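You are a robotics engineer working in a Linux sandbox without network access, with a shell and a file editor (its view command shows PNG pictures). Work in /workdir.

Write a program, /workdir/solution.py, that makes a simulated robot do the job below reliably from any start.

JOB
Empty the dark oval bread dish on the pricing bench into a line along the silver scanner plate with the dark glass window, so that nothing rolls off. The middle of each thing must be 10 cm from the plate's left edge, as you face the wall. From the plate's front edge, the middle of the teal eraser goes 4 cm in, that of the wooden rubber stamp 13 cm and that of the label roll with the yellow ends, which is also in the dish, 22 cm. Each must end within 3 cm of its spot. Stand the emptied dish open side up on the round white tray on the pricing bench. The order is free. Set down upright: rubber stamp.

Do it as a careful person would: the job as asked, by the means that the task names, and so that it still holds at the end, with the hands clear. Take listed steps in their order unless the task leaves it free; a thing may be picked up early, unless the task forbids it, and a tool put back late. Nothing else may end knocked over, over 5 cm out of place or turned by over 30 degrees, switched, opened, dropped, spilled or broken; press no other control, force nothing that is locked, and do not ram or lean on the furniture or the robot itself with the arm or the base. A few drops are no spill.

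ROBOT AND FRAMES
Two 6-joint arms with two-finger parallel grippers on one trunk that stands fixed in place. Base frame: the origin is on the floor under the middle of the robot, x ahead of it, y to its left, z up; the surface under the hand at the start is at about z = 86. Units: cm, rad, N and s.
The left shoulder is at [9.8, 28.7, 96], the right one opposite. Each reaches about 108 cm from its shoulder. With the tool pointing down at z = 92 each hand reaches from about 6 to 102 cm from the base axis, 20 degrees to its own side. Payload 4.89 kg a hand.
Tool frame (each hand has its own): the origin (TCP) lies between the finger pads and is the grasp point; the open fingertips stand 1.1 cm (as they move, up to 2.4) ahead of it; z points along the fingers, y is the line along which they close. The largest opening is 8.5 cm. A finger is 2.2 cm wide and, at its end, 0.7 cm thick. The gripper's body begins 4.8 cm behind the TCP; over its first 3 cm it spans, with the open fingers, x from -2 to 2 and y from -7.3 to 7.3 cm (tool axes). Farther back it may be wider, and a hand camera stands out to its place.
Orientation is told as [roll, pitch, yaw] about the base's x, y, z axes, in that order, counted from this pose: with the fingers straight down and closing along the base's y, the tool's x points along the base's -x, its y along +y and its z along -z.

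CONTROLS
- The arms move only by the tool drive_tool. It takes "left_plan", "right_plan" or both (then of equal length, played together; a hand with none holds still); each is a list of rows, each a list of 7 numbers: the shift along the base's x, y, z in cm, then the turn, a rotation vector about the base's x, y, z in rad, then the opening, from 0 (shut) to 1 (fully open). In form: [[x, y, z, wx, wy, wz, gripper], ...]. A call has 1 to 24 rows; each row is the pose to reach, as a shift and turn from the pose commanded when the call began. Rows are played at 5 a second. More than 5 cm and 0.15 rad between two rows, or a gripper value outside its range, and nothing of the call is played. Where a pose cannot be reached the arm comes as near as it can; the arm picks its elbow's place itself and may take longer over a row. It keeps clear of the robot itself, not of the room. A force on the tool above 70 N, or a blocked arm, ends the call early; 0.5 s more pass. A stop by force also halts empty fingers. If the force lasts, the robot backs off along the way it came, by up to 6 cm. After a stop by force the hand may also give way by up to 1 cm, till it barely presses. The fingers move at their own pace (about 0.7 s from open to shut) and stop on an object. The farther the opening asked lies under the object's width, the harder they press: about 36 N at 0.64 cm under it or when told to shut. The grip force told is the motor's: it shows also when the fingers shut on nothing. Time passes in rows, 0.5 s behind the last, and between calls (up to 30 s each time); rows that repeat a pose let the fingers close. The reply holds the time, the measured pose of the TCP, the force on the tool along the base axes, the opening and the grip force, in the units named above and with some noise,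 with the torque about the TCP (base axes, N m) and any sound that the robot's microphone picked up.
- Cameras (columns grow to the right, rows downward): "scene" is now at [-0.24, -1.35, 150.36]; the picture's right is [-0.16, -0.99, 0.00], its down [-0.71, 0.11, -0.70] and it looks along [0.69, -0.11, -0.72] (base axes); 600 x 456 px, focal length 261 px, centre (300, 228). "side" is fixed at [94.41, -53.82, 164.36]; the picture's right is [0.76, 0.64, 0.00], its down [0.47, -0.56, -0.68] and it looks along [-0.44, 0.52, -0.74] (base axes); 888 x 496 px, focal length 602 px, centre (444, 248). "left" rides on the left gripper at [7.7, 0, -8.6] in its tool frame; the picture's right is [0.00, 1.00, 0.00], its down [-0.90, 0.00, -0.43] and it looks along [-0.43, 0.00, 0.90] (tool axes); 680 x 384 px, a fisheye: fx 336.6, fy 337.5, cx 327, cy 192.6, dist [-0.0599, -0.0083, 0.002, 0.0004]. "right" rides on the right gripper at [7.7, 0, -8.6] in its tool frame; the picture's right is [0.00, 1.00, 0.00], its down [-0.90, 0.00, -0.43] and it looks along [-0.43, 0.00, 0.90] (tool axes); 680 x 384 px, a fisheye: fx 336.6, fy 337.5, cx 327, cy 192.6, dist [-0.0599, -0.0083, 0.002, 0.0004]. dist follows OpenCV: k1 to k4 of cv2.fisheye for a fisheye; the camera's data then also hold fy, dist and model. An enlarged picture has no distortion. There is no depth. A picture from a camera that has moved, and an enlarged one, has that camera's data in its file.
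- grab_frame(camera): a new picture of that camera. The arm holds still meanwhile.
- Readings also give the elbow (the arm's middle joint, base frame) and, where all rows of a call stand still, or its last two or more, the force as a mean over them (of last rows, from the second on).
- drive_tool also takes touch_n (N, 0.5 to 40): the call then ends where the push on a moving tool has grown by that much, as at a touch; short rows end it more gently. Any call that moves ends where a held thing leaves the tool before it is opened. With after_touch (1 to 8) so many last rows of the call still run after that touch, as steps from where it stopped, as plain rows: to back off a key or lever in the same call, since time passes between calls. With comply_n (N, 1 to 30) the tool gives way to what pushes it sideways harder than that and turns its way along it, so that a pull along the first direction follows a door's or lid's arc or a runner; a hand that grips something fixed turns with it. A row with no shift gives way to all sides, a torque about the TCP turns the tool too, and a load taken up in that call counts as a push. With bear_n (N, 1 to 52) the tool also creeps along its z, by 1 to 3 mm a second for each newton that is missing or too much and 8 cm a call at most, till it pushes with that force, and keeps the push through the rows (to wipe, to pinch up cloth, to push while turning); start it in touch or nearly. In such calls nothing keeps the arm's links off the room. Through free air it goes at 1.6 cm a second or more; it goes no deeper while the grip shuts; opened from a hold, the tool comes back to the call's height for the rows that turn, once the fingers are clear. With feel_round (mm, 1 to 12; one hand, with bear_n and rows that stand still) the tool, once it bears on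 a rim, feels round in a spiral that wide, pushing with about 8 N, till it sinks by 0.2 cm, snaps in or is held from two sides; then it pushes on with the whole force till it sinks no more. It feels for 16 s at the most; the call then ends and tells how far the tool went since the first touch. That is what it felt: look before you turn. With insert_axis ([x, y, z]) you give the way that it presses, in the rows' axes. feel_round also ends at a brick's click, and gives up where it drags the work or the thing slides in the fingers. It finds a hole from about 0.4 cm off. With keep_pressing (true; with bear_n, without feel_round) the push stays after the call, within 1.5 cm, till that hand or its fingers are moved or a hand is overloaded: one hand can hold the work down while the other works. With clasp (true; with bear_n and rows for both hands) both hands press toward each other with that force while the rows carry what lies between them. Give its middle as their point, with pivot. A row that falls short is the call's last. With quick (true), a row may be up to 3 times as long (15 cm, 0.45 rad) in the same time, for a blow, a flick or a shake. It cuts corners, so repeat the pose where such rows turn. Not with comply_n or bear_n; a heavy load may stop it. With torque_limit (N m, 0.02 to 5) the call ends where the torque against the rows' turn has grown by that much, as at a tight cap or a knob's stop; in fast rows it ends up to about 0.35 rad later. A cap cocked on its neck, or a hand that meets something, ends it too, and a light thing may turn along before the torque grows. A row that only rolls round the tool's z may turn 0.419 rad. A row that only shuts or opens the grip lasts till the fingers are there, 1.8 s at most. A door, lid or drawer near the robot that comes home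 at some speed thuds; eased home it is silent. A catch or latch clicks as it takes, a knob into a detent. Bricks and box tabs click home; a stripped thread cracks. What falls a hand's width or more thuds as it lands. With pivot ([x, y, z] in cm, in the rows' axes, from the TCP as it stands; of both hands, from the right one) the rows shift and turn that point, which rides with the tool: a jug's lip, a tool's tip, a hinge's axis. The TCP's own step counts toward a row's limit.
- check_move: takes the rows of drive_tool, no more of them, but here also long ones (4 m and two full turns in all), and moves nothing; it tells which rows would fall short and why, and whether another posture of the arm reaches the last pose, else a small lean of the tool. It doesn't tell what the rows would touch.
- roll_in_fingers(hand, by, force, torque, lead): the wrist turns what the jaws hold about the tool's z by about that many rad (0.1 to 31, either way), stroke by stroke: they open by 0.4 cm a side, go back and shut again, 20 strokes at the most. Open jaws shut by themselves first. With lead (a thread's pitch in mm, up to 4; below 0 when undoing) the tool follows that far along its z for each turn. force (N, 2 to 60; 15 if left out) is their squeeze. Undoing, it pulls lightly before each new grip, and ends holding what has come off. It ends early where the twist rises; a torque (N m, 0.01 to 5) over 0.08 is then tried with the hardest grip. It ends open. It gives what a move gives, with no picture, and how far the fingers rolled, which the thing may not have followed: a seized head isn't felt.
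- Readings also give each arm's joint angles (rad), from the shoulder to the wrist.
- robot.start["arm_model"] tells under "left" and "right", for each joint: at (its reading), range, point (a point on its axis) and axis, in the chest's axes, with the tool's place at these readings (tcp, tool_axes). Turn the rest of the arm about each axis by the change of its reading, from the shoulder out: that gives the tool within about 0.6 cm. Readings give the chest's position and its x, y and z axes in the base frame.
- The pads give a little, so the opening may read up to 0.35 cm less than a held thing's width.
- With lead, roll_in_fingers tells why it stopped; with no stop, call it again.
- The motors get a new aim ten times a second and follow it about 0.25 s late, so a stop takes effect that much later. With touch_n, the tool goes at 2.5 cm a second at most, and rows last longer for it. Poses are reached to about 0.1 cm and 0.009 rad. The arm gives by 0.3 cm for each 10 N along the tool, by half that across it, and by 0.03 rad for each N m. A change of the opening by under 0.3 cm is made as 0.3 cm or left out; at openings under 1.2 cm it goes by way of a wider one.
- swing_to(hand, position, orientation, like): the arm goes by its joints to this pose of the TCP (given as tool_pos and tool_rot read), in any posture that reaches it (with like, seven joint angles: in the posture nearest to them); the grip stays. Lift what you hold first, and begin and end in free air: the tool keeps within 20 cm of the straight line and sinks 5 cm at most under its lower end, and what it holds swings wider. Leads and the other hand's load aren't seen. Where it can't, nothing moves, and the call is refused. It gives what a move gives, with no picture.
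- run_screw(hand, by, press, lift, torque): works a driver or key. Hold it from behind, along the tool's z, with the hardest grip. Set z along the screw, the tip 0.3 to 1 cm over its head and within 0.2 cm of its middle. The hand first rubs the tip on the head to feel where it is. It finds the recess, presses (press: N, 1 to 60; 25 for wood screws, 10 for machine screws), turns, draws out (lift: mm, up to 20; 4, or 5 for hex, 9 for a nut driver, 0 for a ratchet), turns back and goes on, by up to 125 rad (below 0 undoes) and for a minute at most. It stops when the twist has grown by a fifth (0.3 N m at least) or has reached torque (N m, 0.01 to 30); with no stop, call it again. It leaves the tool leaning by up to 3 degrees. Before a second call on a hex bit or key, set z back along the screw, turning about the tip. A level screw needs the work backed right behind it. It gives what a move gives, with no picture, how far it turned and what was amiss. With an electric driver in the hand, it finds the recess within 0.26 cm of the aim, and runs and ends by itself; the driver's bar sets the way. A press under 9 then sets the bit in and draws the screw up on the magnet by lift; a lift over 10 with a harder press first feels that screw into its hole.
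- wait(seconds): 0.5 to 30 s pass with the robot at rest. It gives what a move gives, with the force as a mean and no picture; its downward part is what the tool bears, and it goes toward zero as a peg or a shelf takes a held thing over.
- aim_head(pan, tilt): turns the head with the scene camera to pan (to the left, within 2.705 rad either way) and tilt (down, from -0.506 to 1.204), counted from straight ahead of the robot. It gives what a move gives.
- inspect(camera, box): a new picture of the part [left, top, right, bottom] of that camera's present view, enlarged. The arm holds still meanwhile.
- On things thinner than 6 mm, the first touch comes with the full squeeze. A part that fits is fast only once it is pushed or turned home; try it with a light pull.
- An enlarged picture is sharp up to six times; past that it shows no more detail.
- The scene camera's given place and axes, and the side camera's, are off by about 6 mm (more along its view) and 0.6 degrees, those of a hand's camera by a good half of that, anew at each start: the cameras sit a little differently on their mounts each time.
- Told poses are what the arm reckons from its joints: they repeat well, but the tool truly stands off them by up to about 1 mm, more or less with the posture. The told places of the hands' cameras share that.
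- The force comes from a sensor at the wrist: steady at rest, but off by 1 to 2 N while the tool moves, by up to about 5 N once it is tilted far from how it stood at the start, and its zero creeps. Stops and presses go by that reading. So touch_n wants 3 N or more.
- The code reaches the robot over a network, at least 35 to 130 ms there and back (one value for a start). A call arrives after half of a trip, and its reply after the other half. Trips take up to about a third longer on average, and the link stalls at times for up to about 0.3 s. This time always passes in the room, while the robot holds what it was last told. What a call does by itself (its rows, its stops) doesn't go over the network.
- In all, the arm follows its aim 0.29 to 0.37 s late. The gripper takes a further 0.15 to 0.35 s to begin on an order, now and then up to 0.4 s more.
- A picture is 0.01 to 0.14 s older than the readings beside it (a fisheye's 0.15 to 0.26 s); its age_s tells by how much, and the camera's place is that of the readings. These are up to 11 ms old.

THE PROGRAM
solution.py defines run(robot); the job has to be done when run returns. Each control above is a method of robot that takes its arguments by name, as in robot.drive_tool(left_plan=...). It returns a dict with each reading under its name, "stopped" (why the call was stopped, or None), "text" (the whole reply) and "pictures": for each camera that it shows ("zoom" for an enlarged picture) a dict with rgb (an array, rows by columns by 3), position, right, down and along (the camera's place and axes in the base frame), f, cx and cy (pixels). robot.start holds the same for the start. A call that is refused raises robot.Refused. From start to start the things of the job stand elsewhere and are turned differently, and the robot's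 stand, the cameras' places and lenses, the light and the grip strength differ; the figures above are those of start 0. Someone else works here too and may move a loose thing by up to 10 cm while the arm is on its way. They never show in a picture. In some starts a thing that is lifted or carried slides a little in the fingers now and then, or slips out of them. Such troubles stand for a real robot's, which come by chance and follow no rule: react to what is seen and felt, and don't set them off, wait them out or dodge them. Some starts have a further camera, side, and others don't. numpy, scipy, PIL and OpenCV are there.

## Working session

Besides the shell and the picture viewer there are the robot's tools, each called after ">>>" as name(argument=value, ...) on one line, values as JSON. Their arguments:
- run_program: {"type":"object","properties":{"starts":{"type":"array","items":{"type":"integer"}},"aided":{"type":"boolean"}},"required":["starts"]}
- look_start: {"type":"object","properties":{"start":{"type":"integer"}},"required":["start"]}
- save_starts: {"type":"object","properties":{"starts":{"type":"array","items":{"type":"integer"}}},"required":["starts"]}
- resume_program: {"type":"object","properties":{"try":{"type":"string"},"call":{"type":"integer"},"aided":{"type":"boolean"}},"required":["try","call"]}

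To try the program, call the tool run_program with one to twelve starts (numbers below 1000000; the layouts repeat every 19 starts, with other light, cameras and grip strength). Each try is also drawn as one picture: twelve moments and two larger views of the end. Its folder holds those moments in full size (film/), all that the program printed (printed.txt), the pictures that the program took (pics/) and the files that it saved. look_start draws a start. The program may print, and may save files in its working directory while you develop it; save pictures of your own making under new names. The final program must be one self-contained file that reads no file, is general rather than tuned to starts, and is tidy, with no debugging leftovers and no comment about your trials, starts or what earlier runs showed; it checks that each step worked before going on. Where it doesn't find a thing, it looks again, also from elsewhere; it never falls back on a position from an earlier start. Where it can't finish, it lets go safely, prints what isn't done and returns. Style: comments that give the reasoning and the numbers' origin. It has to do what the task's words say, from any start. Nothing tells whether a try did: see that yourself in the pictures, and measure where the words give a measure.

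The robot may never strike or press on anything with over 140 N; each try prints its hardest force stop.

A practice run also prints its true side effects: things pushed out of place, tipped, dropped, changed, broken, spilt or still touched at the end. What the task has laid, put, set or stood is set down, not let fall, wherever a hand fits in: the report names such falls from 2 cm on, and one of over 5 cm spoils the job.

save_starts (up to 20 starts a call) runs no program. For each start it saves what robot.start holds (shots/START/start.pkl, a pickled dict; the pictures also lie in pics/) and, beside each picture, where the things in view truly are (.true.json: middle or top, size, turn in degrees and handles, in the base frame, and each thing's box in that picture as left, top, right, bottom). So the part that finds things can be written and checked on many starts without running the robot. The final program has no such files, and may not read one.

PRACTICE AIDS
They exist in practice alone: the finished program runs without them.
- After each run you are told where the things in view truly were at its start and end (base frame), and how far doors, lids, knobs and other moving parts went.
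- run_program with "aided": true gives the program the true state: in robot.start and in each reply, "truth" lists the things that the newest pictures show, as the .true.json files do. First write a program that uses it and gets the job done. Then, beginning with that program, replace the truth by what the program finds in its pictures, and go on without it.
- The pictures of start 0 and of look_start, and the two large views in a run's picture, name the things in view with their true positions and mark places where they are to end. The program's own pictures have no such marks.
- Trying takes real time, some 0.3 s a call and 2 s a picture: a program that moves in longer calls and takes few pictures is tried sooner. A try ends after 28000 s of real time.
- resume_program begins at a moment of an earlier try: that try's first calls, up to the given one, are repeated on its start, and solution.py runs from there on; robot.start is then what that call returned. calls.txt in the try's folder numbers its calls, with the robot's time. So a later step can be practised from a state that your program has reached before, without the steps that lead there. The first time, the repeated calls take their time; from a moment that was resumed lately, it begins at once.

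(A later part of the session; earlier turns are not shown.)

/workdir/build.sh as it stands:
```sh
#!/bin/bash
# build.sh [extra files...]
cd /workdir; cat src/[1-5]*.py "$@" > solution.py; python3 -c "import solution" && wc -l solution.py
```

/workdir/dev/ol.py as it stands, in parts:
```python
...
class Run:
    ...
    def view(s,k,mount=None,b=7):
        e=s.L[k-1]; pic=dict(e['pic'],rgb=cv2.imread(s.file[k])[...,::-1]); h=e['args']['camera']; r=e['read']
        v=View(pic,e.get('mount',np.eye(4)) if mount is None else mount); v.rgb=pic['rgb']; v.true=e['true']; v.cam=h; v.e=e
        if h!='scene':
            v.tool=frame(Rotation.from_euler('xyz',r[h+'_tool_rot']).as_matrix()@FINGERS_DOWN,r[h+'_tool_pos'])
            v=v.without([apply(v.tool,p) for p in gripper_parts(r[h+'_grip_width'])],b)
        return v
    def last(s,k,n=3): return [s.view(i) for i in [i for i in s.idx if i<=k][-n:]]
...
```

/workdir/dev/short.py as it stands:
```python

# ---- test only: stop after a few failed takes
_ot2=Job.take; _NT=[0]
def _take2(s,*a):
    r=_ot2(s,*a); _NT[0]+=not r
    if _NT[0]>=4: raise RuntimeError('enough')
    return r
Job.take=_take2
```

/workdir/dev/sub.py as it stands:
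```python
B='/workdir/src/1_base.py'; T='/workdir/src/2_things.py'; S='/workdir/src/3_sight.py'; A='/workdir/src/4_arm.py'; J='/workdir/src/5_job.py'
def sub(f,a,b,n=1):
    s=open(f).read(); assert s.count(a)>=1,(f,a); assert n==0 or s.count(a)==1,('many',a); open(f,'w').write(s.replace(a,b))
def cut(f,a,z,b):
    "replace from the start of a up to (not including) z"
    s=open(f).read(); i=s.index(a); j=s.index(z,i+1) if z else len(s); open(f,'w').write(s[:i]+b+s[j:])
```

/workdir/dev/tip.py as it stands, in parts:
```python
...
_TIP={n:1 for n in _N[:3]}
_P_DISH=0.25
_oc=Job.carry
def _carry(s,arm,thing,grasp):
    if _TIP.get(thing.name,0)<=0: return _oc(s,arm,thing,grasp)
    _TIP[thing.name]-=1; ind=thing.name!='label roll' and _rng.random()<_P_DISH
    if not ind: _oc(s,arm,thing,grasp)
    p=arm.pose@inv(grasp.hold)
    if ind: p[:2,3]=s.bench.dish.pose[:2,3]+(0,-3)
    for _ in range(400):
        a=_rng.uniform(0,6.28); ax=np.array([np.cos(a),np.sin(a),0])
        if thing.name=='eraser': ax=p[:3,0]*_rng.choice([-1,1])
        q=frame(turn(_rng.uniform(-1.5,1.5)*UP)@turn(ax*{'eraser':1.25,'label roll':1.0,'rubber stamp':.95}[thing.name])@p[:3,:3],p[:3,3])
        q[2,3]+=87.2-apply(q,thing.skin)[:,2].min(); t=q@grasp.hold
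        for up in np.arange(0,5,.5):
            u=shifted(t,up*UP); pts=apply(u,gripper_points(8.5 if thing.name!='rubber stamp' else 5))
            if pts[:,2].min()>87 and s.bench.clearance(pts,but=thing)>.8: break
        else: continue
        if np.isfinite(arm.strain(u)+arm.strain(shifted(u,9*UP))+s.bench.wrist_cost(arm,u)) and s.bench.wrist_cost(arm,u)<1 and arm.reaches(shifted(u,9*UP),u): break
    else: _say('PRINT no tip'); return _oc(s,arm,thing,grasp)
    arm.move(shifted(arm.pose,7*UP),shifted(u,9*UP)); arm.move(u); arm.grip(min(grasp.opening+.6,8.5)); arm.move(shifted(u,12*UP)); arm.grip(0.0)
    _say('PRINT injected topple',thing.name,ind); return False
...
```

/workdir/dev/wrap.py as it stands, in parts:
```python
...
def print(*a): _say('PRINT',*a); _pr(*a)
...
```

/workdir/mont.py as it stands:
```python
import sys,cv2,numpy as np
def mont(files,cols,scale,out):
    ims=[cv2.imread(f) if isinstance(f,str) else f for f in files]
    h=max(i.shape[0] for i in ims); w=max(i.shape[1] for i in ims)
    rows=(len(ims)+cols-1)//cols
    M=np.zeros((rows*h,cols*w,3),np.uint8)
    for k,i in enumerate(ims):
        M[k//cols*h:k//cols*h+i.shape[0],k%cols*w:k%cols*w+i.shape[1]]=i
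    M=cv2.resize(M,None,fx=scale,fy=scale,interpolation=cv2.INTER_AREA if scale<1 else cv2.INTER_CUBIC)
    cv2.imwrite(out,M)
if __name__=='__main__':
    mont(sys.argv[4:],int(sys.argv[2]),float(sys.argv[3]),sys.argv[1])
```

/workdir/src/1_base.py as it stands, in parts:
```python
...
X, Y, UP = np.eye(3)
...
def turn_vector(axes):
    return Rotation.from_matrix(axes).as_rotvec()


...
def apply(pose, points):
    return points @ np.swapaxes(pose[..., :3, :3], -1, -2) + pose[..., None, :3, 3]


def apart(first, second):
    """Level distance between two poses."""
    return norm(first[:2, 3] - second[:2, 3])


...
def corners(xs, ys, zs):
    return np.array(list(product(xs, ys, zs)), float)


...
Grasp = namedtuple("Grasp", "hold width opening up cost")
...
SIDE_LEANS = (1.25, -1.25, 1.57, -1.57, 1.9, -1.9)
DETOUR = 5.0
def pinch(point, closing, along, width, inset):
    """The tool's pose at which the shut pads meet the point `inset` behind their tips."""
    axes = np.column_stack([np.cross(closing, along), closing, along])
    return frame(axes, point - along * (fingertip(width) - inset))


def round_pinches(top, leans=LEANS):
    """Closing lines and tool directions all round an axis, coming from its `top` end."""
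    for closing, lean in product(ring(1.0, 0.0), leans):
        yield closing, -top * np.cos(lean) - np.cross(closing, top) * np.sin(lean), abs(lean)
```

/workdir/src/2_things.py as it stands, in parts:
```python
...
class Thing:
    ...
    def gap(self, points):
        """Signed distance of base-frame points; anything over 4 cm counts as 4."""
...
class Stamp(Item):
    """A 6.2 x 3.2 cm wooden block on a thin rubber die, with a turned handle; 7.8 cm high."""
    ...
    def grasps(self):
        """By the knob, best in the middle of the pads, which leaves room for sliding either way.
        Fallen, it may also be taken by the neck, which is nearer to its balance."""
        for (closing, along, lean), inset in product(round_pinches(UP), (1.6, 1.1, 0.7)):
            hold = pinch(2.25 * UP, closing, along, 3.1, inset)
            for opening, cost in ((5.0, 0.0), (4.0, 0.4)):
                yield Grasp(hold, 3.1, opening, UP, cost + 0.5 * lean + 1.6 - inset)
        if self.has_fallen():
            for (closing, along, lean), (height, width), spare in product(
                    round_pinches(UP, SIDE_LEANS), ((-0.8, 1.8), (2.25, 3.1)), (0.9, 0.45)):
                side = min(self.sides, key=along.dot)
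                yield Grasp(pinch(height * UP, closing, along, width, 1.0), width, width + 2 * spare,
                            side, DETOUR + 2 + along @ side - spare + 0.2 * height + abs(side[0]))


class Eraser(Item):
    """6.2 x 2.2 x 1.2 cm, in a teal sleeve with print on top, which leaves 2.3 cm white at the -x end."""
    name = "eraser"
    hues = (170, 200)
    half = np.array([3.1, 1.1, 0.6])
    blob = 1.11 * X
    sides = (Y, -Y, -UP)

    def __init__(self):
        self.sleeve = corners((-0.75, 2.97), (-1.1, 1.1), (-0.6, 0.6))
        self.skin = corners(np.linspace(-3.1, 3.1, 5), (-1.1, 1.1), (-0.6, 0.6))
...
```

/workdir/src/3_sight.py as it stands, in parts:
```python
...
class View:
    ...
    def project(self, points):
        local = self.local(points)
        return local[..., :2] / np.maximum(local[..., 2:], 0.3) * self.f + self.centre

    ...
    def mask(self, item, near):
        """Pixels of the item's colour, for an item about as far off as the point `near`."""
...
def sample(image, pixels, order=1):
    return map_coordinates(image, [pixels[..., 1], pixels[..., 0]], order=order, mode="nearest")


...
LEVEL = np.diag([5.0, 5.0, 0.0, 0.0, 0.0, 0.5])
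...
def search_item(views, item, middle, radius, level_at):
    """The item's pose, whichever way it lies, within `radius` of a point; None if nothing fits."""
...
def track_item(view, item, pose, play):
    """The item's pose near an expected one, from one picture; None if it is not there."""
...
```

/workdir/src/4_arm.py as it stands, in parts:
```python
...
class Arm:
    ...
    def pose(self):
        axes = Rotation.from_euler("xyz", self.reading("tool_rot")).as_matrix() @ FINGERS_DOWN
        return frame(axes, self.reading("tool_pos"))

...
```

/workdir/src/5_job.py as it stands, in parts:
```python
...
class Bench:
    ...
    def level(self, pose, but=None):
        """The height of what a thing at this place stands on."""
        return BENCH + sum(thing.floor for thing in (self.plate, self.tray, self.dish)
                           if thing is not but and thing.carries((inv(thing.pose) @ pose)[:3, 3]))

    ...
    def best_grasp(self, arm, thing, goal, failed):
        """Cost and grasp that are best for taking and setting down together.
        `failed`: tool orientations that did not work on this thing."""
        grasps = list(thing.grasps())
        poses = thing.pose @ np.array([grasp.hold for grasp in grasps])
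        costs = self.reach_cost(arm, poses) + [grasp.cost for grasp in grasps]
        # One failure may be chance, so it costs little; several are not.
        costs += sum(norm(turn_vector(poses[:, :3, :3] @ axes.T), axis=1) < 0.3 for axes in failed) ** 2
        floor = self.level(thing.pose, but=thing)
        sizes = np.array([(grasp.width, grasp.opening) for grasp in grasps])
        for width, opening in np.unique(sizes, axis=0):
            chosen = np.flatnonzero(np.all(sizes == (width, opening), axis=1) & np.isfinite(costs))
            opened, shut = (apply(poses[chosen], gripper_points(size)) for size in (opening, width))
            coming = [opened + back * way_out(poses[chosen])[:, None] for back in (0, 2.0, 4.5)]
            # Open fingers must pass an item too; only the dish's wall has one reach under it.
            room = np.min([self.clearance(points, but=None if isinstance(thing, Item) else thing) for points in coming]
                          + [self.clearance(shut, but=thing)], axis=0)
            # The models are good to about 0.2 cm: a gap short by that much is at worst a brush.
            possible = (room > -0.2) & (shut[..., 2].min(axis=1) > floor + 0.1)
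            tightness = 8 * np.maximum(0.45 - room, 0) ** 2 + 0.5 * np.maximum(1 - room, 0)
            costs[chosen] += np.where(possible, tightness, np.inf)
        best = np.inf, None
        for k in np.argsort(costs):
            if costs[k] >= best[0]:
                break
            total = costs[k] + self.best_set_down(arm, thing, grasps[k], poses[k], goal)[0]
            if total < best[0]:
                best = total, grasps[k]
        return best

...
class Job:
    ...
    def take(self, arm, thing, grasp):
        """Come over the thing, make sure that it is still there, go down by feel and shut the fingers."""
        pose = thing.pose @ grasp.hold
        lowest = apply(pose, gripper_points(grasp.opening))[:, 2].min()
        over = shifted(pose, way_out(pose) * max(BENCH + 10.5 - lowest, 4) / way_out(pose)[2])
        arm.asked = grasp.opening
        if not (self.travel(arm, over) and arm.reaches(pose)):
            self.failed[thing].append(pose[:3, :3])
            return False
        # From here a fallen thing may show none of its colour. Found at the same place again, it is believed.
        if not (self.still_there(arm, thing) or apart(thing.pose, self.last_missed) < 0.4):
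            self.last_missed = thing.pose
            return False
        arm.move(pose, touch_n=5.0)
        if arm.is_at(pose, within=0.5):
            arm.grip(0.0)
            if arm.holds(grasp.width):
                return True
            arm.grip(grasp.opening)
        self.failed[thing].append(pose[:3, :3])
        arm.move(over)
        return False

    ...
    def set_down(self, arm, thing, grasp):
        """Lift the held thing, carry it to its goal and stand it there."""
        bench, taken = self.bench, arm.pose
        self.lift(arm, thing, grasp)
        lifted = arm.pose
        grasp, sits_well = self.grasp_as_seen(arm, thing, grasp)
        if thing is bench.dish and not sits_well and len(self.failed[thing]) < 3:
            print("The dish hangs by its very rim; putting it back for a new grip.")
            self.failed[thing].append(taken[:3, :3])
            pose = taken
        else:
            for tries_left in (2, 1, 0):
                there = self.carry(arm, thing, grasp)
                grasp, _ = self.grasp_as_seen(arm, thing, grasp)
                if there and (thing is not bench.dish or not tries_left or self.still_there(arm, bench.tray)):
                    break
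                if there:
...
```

```bash
cd /workdir/dev && export OMP_NUM_THREADS=1 && cat > t10.py <<'E'
from ol import *
R=Run('20_118')
for k in (74,88,102,116): print(k,R.L[k-1]['read']['left_grip_width'],R.L[k-1]['read']['left_grasp_force'],R.L[k-1]['true']['rubber stamp'])
it=Stamp(); vs=R.last(67); p=search_item(vs,it,np.array([74.8,39.3,88.]),17,lambda p:86.); v=R.view(72); p=track_item(v,it,p,LEVEL)
m=v.mask(it,p[:3,3])
for z in np.arange(-2,3.9,.4):
    ys=np.linspace(-2,2,201); print(f'{z:.1f}:{sample(m,v.project(apply(p,corners((0,),ys,(z,)))),0).sum()*.02:.2f}',end='  ')
E
python3 t10.py; echo; grep -h "take left rubber" ../runs/014_start11/log.txt ../runs/017_start5/log.txt | cut -c1-100
```

```text
74 2.97 26.9 {'name': 'rubber stamp', 'centre': [74.7, 39.3, 88.2], 'size': [6.2, 3.2, 7.8], 'yaw': 74.0, 'tilt': 108, 'foot_top_z': [84.1, 92.4], 'handles': [[75.3, 41.3, 87.6]]}
88 2.97 26.3 {'name': 'rubber stamp', 'centre': [74.7, 39.3, 88.2], 'size': [6.2, 3.2, 7.8], 'yaw': 74.0, 'tilt': 108, 'foot_top_z': [84.1, 92.4], 'handles': [[75.3, 41.3, 87.5]]}
102 2.97 27.1 {'name': 'rubber stamp', 'centre': [74.6, 39.3, 88.2], 'size': [6.2, 3.2, 7.8], 'yaw': 74.0, 'tilt': 109, 'foot_top_z': [84.1, 92.4], 'handles': [[75.2, 41.3, 87.5]]}
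116 2.97 27.0 {'name': 'rubber stamp', 'centre': [74.6, 39.3, 88.2], 'size': [6.2, 3.2, 7.8], 'yaw': 74.0, 'tilt': 109, 'foot_top_z': [84.1, 92.4], 'handles': [[75.2, 41.3, 87.5]]}
-2.0:2.48  -1.6:1.66  -1.2:1.60  -0.8:1.50  -0.4:1.40  -0.0:1.64  0.4:1.96  0.8:2.24  1.2:2.56  1.6:2.92  2.0:3.14  2.4:3.14  2.8:3.02  3.2:2.76  3.6:1.54  
[ 136.1 #75] take left rubber stamp True w 3.13 gf 41.7 F [-0.9, -1.0, 1.2] rot [0.0, -0.202, -0.421
[ 224.0 #119] take left rubber stamp True w 1.89 gf 40.6 F [-0.3, 0.1, 0.6] rot [0.002, -0.002, -0.9
[ 261.5 #138] take left rubber stamp True w 3.04 gf 40.0 F [-1.0, -1.0, -0.1] rot [-0.001, -0.627, 0
[ 631.1 #84] take left rubber stamp True w 3.12 gf 40.9 F [-0.2, 1.0, 1.1] rot [0.002, -0.021, -1.49
[ 669.4 #103] take left rubber stamp True w 3.08 gf 40.9 F [0.1, 0.4, -0.8] rot [0.006, 0.972, -2.35
```

```bash
cd /workdir/dev && export OMP_NUM_THREADS=1 OPENBLAS_NUM_THREADS=1 && python3 - <<'E'
from sub import *
sub(T,'''        Fallen, it may also be taken by the neck, which is nearer to its balance."""''','''        Fallen, it may also be taken by the neck, or by the block's flat sides where those stand up."""''')
cut(T,'''            for (closing, along, lean), (height, width), spare in product(''','''

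class Eraser''','''            for (closing, along, _), spare in product(round_pinches(UP, SIDE_LEANS), (0.9, 0.45)):
                side = min(self.sides, key=along.dot)
                # The pads are 2.2 cm wide: on the neck they keep 0.6 cm from the block.
                balanced = (-3.0, 3.0) if abs(closing[1]) > 0.99 else (-0.65, 1.9)
                for height, width in (balanced, (2.25, 3.1)):
                    yield Grasp(pinch(height * UP, closing, along, width, 1.0), width, width + 2 * spare,
                                side, DETOUR + 2 + along @ side - spare + 0.2 * height + abs(side[0]))
''')
sub(J,'''        `failed`: tool orientations that did not work on this thing."""''','''        `failed`: tool poses that did not work on this thing."""''')
sub(J,'''        # One failure may be chance, so it costs little; several are not.
        costs += sum(norm(turn_vector(poses[:, :3, :3] @ axes.T), axis=1) < 0.3 for axes in failed) ** 2
''','''        # One failure may be chance, so it costs little; several are not. At another place it counts half.
        costs += sum((norm(turn_vector(poses[:, :3, :3] @ pose[:3, :3].T), axis=1) < 0.3)
                     * np.where(norm((poses - pose)[:, :3, 3], axis=1) < 1.0, 1.0, 0.5) for pose in failed) ** 2
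''')
sub(J,'self.failed[thing].append(pose[:3, :3])','self.failed[thing].append(pose)',0)
sub(J,'self.failed[thing].append(taken[:3, :3])','self.failed[thing].append(taken)')
cut(J,'''            # The models are good to about 0.2 cm''','''        best = np.inf, None''','''            # The models are good to about 0.2 cm: a gap short by that much is at worst a brush. Where
            # a thing has fallen against another, the last resort is to ease a finger in between, by feel.
            tightness = 8 * np.maximum(0.45 - room, 0) ** 2 + 0.5 * np.maximum(1 - room, 0) + 3 * DETOUR * (room < -0.2)
            possible = (room > -1.2) & (shut[..., 2].min(axis=1) > floor + 0.1)
            if isinstance(thing, Item):
                # No wider part of the item may stop the fingers first.
                possible &= thing.gap(shut).min(axis=1) > -0.15
            costs[chosen] += np.where(possible, tightness, np.inf)
''')
E
cd .. && python3 dev/t5.py && ./build.sh dev/wrap.py dev/res.py dev/short.py
```

```text
('eraser', 'dish', 'direct') 1 5.0
('eraser', 'dish', 'relay>direct') 41 4.1
('eraser', 'dish', 'relay>relay>direct') 16 2.6
('eraser', 'dish', 'relay>relay>relay>direct') 2 2.6
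('eraser', 'out', 'direct') 20 5.9
('eraser', 'out', 'relay>direct') 32 2.7
('eraser', 'out', 'relay>relay>direct') 6 2.6
('eraser', 'out', 'relay>relay>relay>direct') 2 2.6
('label roll', 'dish', 'direct') 32 4.1
('label roll', 'dish', 'relay>direct') 28 2.3
('label roll', 'out', 'direct') 60 2.4
('rubber stamp', 'dish', 'relay>direct') 57 5.9
('rubber stamp', 'dish', 'relay>relay>direct') 1 5.4
('rubber stamp', 'dish', 'relay>relay>relay>relay') 2 6.8
('rubber stamp', 'out', 'NONE') 1 inf
('rubber stamp', 'out', 'direct') 25 5.4
('rubber stamp', 'out', 'relay>direct') 32 5.9
('rubber stamp', 'out', 'relay>relay>relay>relay') 2 6.7
('rubber stamp', 'out', 'NONE') (np.int64(86), array([ 5.86, -5.63]), -3, array([-0.94,  0.  , -0.34]))
1608 solution.py
```

>>> resume_program(try="019_start118", call=52, aided=true)

```text
start 118: the program ran to its end; ended at 434 s after 171 calls; force stops 0; side effects: none; picture: runs/021_start118/film.png
truly, at the start (base frame, cm): label roll middle [49.0, 17.0, 90.1], turned -89.0 degrees; scanner plate top [81.0, 25.0, 86.2], turned -90.0 degrees; rubber stamp middle [45.8, 25.1, 90.5], turned -98.0 degrees; eraser middle [49.3, 22.3, 87.0], turned -94.0 degrees; bread dish middle [49.0, 22.0, 89.4], turned -90.0 degrees; round tray middle [47.5, -12.9, 87.6], turned 151.0 degrees; woven tray middle [83.0, 57.5, 89.1], turned -87.0 degrees; promotion sticker middle [69.2, -24.5, 86.1], turned -94.0 degrees; backing card middle [69.0, -28.0, 86.0], turned -94.0 degrees; promotion sticker middle [68.8, -31.5, 86.1], turned -94.0 degrees
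truly, at the end (base frame, cm): label roll middle [89.0, 24.9, 89.2], turned -90.0 degrees; scanner plate top [81.0, 25.0, 86.2], turned -90.0 degrees; rubber stamp middle [79.9, 24.7, 90.1], turned 91.0 degrees; eraser middle [71.0, 24.9, 86.8], turned -90.0 degrees; bread dish middle [47.3, -12.9, 89.7], turned -90.0 degrees; round tray middle [47.5, -12.9, 87.6], turned 151.0 degrees; promotion sticker middle [68.8, -31.5, 86.1], turned -94.0 degrees
truly, parts that move: clear key slides from 0 (shut) to 3 (open) mm: -0 at the start, -0 to -0 on the way, -0 at the end; barcode scanner trigger turns from 0 (shut) to 12 (open) degrees: -0 at the start, -0 to -0 on the way, -0 at the end; print key slides from 0 (shut) to 3 (open) mm: -0 at the start, -0 to -0 on the way, -0 at the end; printer lid turns from 0 (shut) to 95 (open) degrees: -0 at the start, -0 to -0 on the way, -0 at the end; price checker switch turns from -12 (shut) to 12 (open) degrees: 12 at the start, 12 to 12 on the way, 12 at the end; top label chest drawer slides from 0 (shut) to 655 (open) mm: 0 at the start, 0 to 0 on the way, 0 at the end; left stock cupboard door turns from 0 (shut) to 108 (open) degrees: 0 at the start, 0 to 0 on the way, 0 at the end; right stock cupboard door turns from 0 (shut) to 108 (open) degrees: 0 at the start, 0 to 0 on the way, 0 at the end
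Done: all four things were seen in their places.
```

```bash
cd /workdir/dev && export OMP_NUM_THREADS=1 OPENBLAS_NUM_THREADS=1 && python3 - <<'E'
from sub import *
sub(J,'''        floor = self.level(thing.pose, but=thing)
''','''        if apart(thing.pose, goal) < 1.0:
            # Laying it down again just as it lies gains little.
            costs += [DETOUR * (grasp.up @ thing.pose[2, :3] > 0.9) for grasp in grasps]
        floor = self.level(thing.pose, but=thing)
''')
sub(J,'''            tightness = 8 * np.maximum(0.45 - room, 0) ** 2 + 0.5 * np.maximum(1 - room, 0) + 3 * DETOUR * (room < -0.2)
''','''            tightness = 8 * np.maximum(0.45 - room, 0) ** 2 + 0.5 * np.maximum(1 - room, 0)
            tightness[room < -0.2] += 3 * DETOUR
''')
sub('tip.py',"'label roll':1.0","'label roll':1.3")
sub('tip.py',"'rubber stamp':.95","'rubber stamp':1.15")
sub('tip.py',"_P_DISH=0.25","_P_DISH=0.5")
E
cd .. && python3 dev/t5.py | grep stamp && ./build.sh dev/wrap.py dev/tip.py dev/short.py
```

```text
('rubber stamp', 'dish', 'relay>direct') 57 5.9
('rubber stamp', 'dish', 'relay>relay>direct') 1 5.4
('rubber stamp', 'dish', 'relay>relay>relay>relay') 2 11.8
('rubber stamp', 'out', 'NONE') 1 inf
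('rubber stamp', 'out', 'direct') 25 5.4
('rubber stamp', 'out', 'relay>direct') 32 5.9
('rubber stamp', 'out', 'relay>relay>relay>relay') 2 11.7
('rubber stamp', 'out', 'NONE') (np.int64(86), array([ 5.86, -5.63]), -3, array([-0.94,  0.  , -0.34]))
1630 solution.py
```

>>> run_program(starts=[21,26,28,33], aided=true)

```text
start 21: the program ran to its end; ended at 368 s after 185 calls; force stops 0; side effects: none; picture: runs/022_start21/film.png
truly, at the start (base frame, cm): label roll middle [44.0, 12.1, 90.1], turned -88.0 degrees; scanner plate top [76.0, 20.0, 86.2], turned -90.0 degrees; rubber stamp middle [41.9, 19.7, 90.3], turned -99.0 degrees; eraser middle [44.4, 17.7, 87.0], turned -97.0 degrees; bread dish middle [44.0, 17.0, 89.4], turned -90.0 degrees; round tray middle [42.9, -29.4, 87.6], turned -15.0 degrees; woven tray middle [78.0, 52.5, 89.1], turned -88.0 degrees; promotion sticker middle [64.2, -29.5, 86.1], turned -94.0 degrees
truly, at the end (base frame, cm): 
truly, parts that move: barcode scanner trigger turns from 0 (shut) to 12 (open) degrees: -0 at the start, -0 to -0 on the way, -0 at the end; price checker switch turns from -12 (shut) to 12 (open) degrees: 12 at the start, 12 to 12 on the way, 12 at the end; clear key slides from 0 (shut) to 3 (open) mm: -0 at the start, -0 to -0 on the way, -0 at the end; print key slides from 0 (shut) to 3 (open) mm: -0 at the start, -0 to -0 on the way, -0 at the end; printer lid turns from 0 (shut) to 95 (open) degrees: -0 at the start, -0 to -0 on the way, -0 at the end
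The label roll slipped; looking for it.
The label roll was not where it had been seen, or was not caught; looking again.
The rubber stamp slipped; looking for it.
Done: all four things were seen in their places.

start 26: the program ran to its end; ended at 429 s after 214 calls; force stops 0; side effects: none; picture: runs/022_start26/film.png
truly, at the start (base frame, cm): label roll middle [54.0, 7.1, 90.1], turned -88.0 degrees; scanner plate top [86.0, 15.0, 86.2], turned -90.0 degrees; rubber stamp middle [51.9, 14.7, 90.3], turned -99.0 degrees; eraser middle [54.4, 12.7, 87.0], turned -97.0 degrees; bread dish middle [54.0, 12.0, 89.4], turned -90.0 degrees; round tray middle [53.1, -34.9, 87.6], turned -153.0 degrees; promotion sticker middle [74.2, -34.5, 86.1], turned -94.0 degrees; backing card middle [74.0, -38.0, 86.0], turned -94.0 degrees; woven tray middle [88.0, 47.5, 89.1], turned -88.0 degrees; promotion sticker middle [73.7, -41.5, 86.1], turned -94.0 degrees
truly, at the end (base frame, cm): label roll middle [94.2, 15.1, 89.2], turned -60.0 degrees; scanner plate top [86.0, 15.0, 86.2], turned -90.0 degrees; rubber stamp middle [85.0, 14.9, 90.1], turned 180.0 degrees; eraser middle [76.1, 15.0, 86.8], turned -90.0 degrees; bread dish middle [52.9, -34.8, 89.7], turned -90.0 degrees; round tray middle [53.1, -34.9, 87.6], turned -153.0 degrees
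truly, parts that move: barcode scanner trigger turns from 0 (shut) to 12 (open) degrees: -0 at the start, -0 to -0 on the way, -0 at the end; clear key slides from 0 (shut) to 3 (open) mm: -0 at the start, -0 to -0 on the way, -0 at the end; print key slides from 0 (shut) to 3 (open) mm: -0 at the start, -0 to -0 on the way, -0 at the end; printer lid turns from 0 (shut) to 95 (open) degrees: -0 at the start, -0 to -0 on the way, -0 at the end; price checker switch turns from -12 (shut) to 12 (open) degrees: 12 at the start, 12 to 12 on the way, 12 at the end; left stock cupboard door turns from 0 (shut) to 108 (open) degrees: 0 at the start, 0 to 0 on the way, 0 at the end; right stock cupboard door turns from 0 (shut) to 108 (open) degrees: 0 at the start, 0 to 0 on the way, 0 at the end
The label roll slipped; looking for it.
The label roll was not where it had been seen, or was not caught; looking again.
The rubber stamp slipped; looking for it.
Done: all four things were seen in their places.

start 28: the program ran to its end; ended at 453 s after 226 calls; force stops 0; side effects: none; picture: runs/022_start28/film.png
truly, at the start (base frame, cm): label roll middle [44.0, 7.0, 90.1], turned -89.0 degrees; scanner plate top [76.0, 15.0, 86.2], turned -90.0 degrees; rubber stamp middle [40.8, 15.1, 90.5], turned -98.0 degrees; eraser middle [44.3, 12.3, 87.0], turned -94.0 degrees; bread dish middle [44.0, 12.0, 89.4], turned -90.0 degrees; round tray middle [45.4, -25.9, 87.6], turned 82.0 degrees; promotion sticker middle [64.2, -34.5, 86.1], turned -94.0 degrees; backing card middle [64.0, -38.0, 86.0], turned -94.0 degrees; promotion sticker middle [63.8, -41.5, 86.1], turned -94.0 degrees; print key middle [91.3, -17.8, 94.9], slid to -0.0 (shut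 0.0, open 0.3)
truly, at the end (base frame, cm): label roll middle [84.0, 15.1, 89.2], turned 7.0 degrees; scanner plate top [76.0, 15.0, 86.2], turned -90.0 degrees; rubber stamp middle [75.2, 15.1, 90.1], turned 0.0 degrees; eraser middle [66.1, 15.0, 86.8], turned 15.0 degrees; bread dish middle [45.4, -25.8, 89.7], turned -90.0 degrees; round tray middle [45.4, -25.9, 87.6], turned 82.0 degrees; promotion sticker middle [63.8, -41.5, 86.1], turned -94.0 degrees; backing card middle [64.0, -38.0, 86.0], turned -94.0 degrees; promotion sticker middle [64.2, -34.5, 86.1], turned -94.0 degrees
truly, parts that move: print key slides from 0 (shut) to 3 (open) mm: -0 at the start, -0 to -0 on the way, -0 at the end; barcode scanner trigger turns from 0 (shut) to 12 (open) degrees: -0 at the start, -0 to -0 on the way, -0 at the end; price checker switch turns from -12 (shut) to 12 (open) degrees: 12 at the start, 12 to 12 on the way, 12 at the end; clear key slides from 0 (shut) to 3 (open) mm: -0 at the start, -0 to -0 on the way, -0 at the end; printer lid turns from 0 (shut) to 95 (open) degrees: -0 at the start, -0 to -0 on the way, -0 at the end; left stock cupboard door turns from 0 (shut) to 108 (open) degrees: 0 at the start, 0 to 0 on the way, 0 at the end; right stock cupboard door turns from 0 (shut) to 108 (open) degrees: 0 at the start, 0 to 0 on the way, 0 at the end
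The label roll slipped; looking for it.
The label roll was not where it had been seen, or was not caught; looking again.
The rubber stamp slipped; looking for it.
The eraser slipped; looking for it.
Done: all four things were seen in their places.

start 33: the program ran to its end; ended at 473 s after 243 calls; force stops 0; side effects: none; picture: runs/022_start33/film.png
truly, at the start (base frame, cm): label roll middle [49.0, 12.1, 90.1], turned -88.0 degrees; scanner plate top [81.0, 20.0, 86.2], turned -90.0 degrees; rubber stamp middle [46.9, 19.7, 90.3], turned -99.0 degrees; eraser middle [49.4, 17.7, 87.0], turned -97.0 degrees; bread dish middle [49.0, 17.0, 89.4], turned -90.0 degrees; round tray middle [46.6, -24.9, 87.6], turned 101.0 degrees; woven tray middle [83.0, 52.5, 89.1], turned -88.0 degrees
truly, at the end (base frame, cm): label roll middle [89.0, 20.0, 89.2], turned -112.0 degrees; scanner plate top [81.0, 20.0, 86.2], turned -90.0 degrees; rubber stamp middle [80.3, 20.0, 90.1], turned -90.0 degrees; eraser middle [71.1, 19.9, 86.8], turned 0.0 degrees; bread dish middle [46.4, -24.8, 89.7], turned -89.0 degrees; round tray middle [46.6, -24.9, 87.6], turned 101.0 degrees; promotion sticker middle [68.7, -36.5, 86.1], turned -94.0 degrees; backing card middle [69.0, -33.0, 86.0], turned -94.0 degrees
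truly, parts that move: barcode scanner trigger turns from 0 (shut) to 12 (open) degrees: -0 at the start, -0 to -0 on the way, -0 at the end; price checker switch turns from -12 (shut) to 12 (open) degrees: 12 at the start, 12 to 12 on the way, 12 at the end; clear key slides from 0 (shut) to 3 (open) mm: -0 at the start, -0 to -0 on the way, -0 at the end; print key slides from 0 (shut) to 3 (open) mm: -0 at the start, -0 to -0 on the way, -0 at the end; printer lid turns from 0 (shut) to 95 (open) degrees: -0 at the start, -0 to -0 on the way, -0 at the end; left stock cupboard door turns from 0 (shut) to 108 (open) degrees: 0 at the start, 0 to 0 on the way, 0 at the end; right stock cupboard door turns from 0 (shut) to 108 (open) degrees: 0 at the start, 0 to 0 on the way, 0 at the end
The label roll slipped; looking for it.
The rubber stamp slipped; looking for it.
The eraser slipped; looking for it.
The bread dish slipped; looking for it.
Done: all four things were seen in their places.
```

```bash
cd /workdir && ls && python3 dev/an.py 22 2>&1 | head -60; wc -l src/*.py; cat build.sh
```

```text
build.sh
dev
final_v1.py
mont.py
o_118.png
o_dish.png
o_eraser.png
pics
runs
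shots
solution.py
src
src_bak1
start0
summ.py
v
== 022_start21
   #27  check left hand would fall short: row 4, 5 (row 4: the arm would meet the robot's body; short by 1.0 cm and 0.175 rad; no clear posture reaches the last pose from here; it does with the tool turned b
   #33  PRINT injected topple label roll False
   #33  PRINT The label roll slipped; looking for it.
   #48  track label roll None
   #48  still_there label roll False (0.1s)
   #48  take left label roll False w 7.92 gf 0.0 F [-2.1, 3.2, 2.1] rot [-0.412, 0.881, 1.017] (0.1s)
   #48  PRINT The label roll was not where it had been seen, or was not caught; looking again.
   #58  track label roll None
   #58  still_there label roll False (0.1s)
   #62  track label roll None
   #87  track rubber stamp [41.89 19.66 99.46] yaw 81 tilt 1 ERR [-0.01 -0.04 9.16] (true yaw -99.0 tilt 0) shift [-0.02 0.01 -0.02]
   #87  grasp_as_seen rubber stamp same 1 [41.91 19.65 99.48] yaw 81 tilt 0 ERR [ 0.01 -0.05 9.18] (true yaw -99.0 tilt 0) w 3.13 rot [-0.002, 0.003, -0.159] (0.1s)
   #94  PRINT injected topple rubber stamp False
   #94  PRINT The rubber stamp slipped; looking for it.
   #98  rubber stamp [75.16 14.43 90.1 ] yaw 65 tilt 0 ERR [33.26 -5.27 -0.2 ] (true yaw -99.0 tilt 0) (0.9s)
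   #102  track rubber stamp [75.21 14.46 90.1 ] yaw 65 tilt 0 ERR [33.31 -5.24 -0.2 ] (true yaw -99.0 tilt 0) shift [0.04 0.03 0. ]
   #106  track rubber stamp [75.07 14.48 93.07] yaw 65 tilt 2 ERR [33.17 -5.22 2.77] (true yaw -99.0 tilt 0) shift [-0.06 0.03 0.01]
   #106  grasp_as_seen rubber stamp same 1 [75.13 14.45 93.06] yaw 65 tilt 0 ERR [33.23 -5.25 2.76] (true yaw -99.0 tilt 0) w 3.13 rot [0.0, 0.0, -0.429] (0.1s)
   #108  track rubber stamp [75. 19.92 93.2 ] yaw 90 tilt 0 ERR [33.1 0.22 2.9 ] (true yaw -99.0 tilt 0) shift [-0.09 0.02 0.05]
   #108  grasp_as_seen rubber stamp same 1 [75.09 19.91 93.15] yaw 90 tilt 0 ERR [33.19 0.21 2.85] (true yaw -99.0 tilt 0) w 3.13 rot [0.002, -0.002, -0.007] (0.1s)
   #109  set_down None [75.1 19.92 90.11] yaw 90 tilt 0 ERR [33.2 0.22 -0.19] (true yaw -99.0 tilt 0) (0.2s)
   #117  rubber stamp [75.09 19.89 90.1 ] yaw 90 tilt 0 ERR [33.19 0.19 -0.2 ] (true yaw -99.0 tilt 0) (1.2s)
   #131  track eraser [44.38 17.55 96.22] yaw 83 tilt 1 ERR [-0.02 -0.15 9.22] (true yaw -97.0 tilt 0) shift [-0.08 -0.04 0.02]
   #131  grasp_as_seen eraser same 1 [44.45 17.6 96.2 ] yaw 83 tilt 0 ERR [ 0.05 -0.1 9.2 ] (true yaw -97.0 tilt 0) w 6.21 rot [-0.002, -0.002, -0.124] (0.1s)
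   #131  PRINT no tip
   #133  track eraser [66.05 19.94 89.76] yaw 90 tilt 1 ERR [21.65 2.24 2.76] (true yaw -97.0 tilt 0) shift [-0.07 -0.05 0.01]
   #133  grasp_as_seen eraser same 1 [66.12 19.99 89.75] yaw 90 tilt 0 ERR [21.72 2.29 2.75] (true yaw -97.0 tilt 0) w 6.21 rot [0.0, 0.0, 0.0] (0.1s)
   #134  set_down None [66.05 19.98 86.82] yaw 90 tilt 0 ERR [21.65 2.28 -0.18] (true yaw -97.0 tilt 0) (3.0s)
   #142  rubber stamp [75.16 19.86 90.1 ] yaw 90 tilt 0 ERR [33.26 0.16 -0.2 ] (true yaw -99.0 tilt 0)
   #142  eraser [66.03 19.9 86.8 ] yaw 90 tilt 0 ERR [21.63 2.2 -0.2 ] (true yaw -97.0 tilt 0) (1.8s)
   #164  grasp_as_seen bread dish same 1 [44. 17. 94.68] yaw 90 tilt 0 ERR [ 0. -0.01 8.68] (true yaw -90.0 tilt 0) w 0.44 rot [0.459, 0.005, -1.567] (0.1s)
   #166  grasp_as_seen bread dish same 1 [ 42.92 -29.49 95.03] yaw 90 tilt 0 ERR [ -1.09 -46.5 9.03] (true yaw -90.0 tilt 0) w 0.44 rot [0.463, 0.004, -1.576] (0.1s)
   #168  set_down None [ 42.97 -29.47 86.43] yaw 90 tilt 0 ERR [ -1.03 -46.45 0.43] (true yaw -90.0 tilt 0) (0.3s)
   #177  measure_outline True right 3 bread dish [ 42.82 -29.55 86.3 ] yaw 89 tilt 0 ERR [ -1.18 -46.55 0.3 ] (true yaw -90.0 tilt 0) mount [-0.02 0.04 -0.04] share 0.87/4 (1.0s)
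   #184  rubber stamp [75.08 19.89 90.1 ] yaw 90 tilt 0 ERR [33.18 0.19 -0.2 ] (true yaw -99.0 tilt 0)
   #184  eraser [65.96 19.93 86.8 ] yaw 90 tilt 0 ERR [21.56 2.23 -0.2 ] (true yaw -97.0 tilt 0) (1.5s)
== 022_start26
   #32  PRINT injected topple label roll False
   #32  PRINT The label roll slipped; looking for it.
   #46  track label roll None
   #46  still_there label roll False (0.1s)
   #46  take left label roll False w 7.92 gf 0.2 F [1.3, -1.6, 0.6] rot [-0.421, 0.878, 1.187] (0.1s)
   #46  PRINT The label roll was not where it had been seen, or was not caught; looking again.
   #57  track label roll None
   #57  still_there label roll False (0.1s)
   #61  track label roll None
   #90  TRUE eraser [54.4, 12.7, 87.0] -> [53.8, 16.3, 87.0] -110.0 0
   #92  PRINT injected topple rubber stamp True
   #92  PRINT The rubber stamp slipped; looking for it.
   #94  measure_outline False left 1 bread dish [53.98 11.99 86. ] yaw 90 tilt 0 ERR [-0.12 -0.01 0. ] (true yaw -89.0 tilt 0) mount [-0.09 0.06 0.49] share 0.00/0 (0.0s)
   #107  best_grasp left rubber stamp cost 7.63 own 5.42 open 2.8 rpy [ 0. -0. -1.87] at [ 0. 1.43 -0.65] (0.2s)
   #114  track rubber stamp [54.96 10.47 97.22] yaw 163 tilt 84 ERR [0.06 0.07 0.12] (true yaw -17.0 tilt 90) shift [0.16 0.47 0.05]
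   #116  grasp_as_seen rubber stamp NEW 1 [84.52 14.77 96.87] yaw -61 tilt 85 ERR [-0.08 -0.03 0.17] (true yaw 120.0 tilt 90) w 1.76 rot [-0.005, -0.004, 0.517] (0.1s)
   #127  best_grasp left rubber stamp cost 2.89 own 1.38 open 5.0 rpy [ 0. -0.62 0.54] at [ 0. -1.35 3.21] (0.2s)
   #134  track rubber stamp None
   #160  PRINT no tip
== 022_start28
   #32  PRINT injected topple label roll False
   #32  PRINT The label roll slipped; looking for it.
  181 src/1_base.py
  268 src/2_things.py
  396 src/3_sight.py
  156 src/4_arm.py
  519 src/5_job.py
 1520 total
#!/bin/bash
# build.sh [extra files...]
cd /workdir; cat src/[1-5]*.py "$@" > solution.py; python3 -c "import solution" && wc -l solution.py
```

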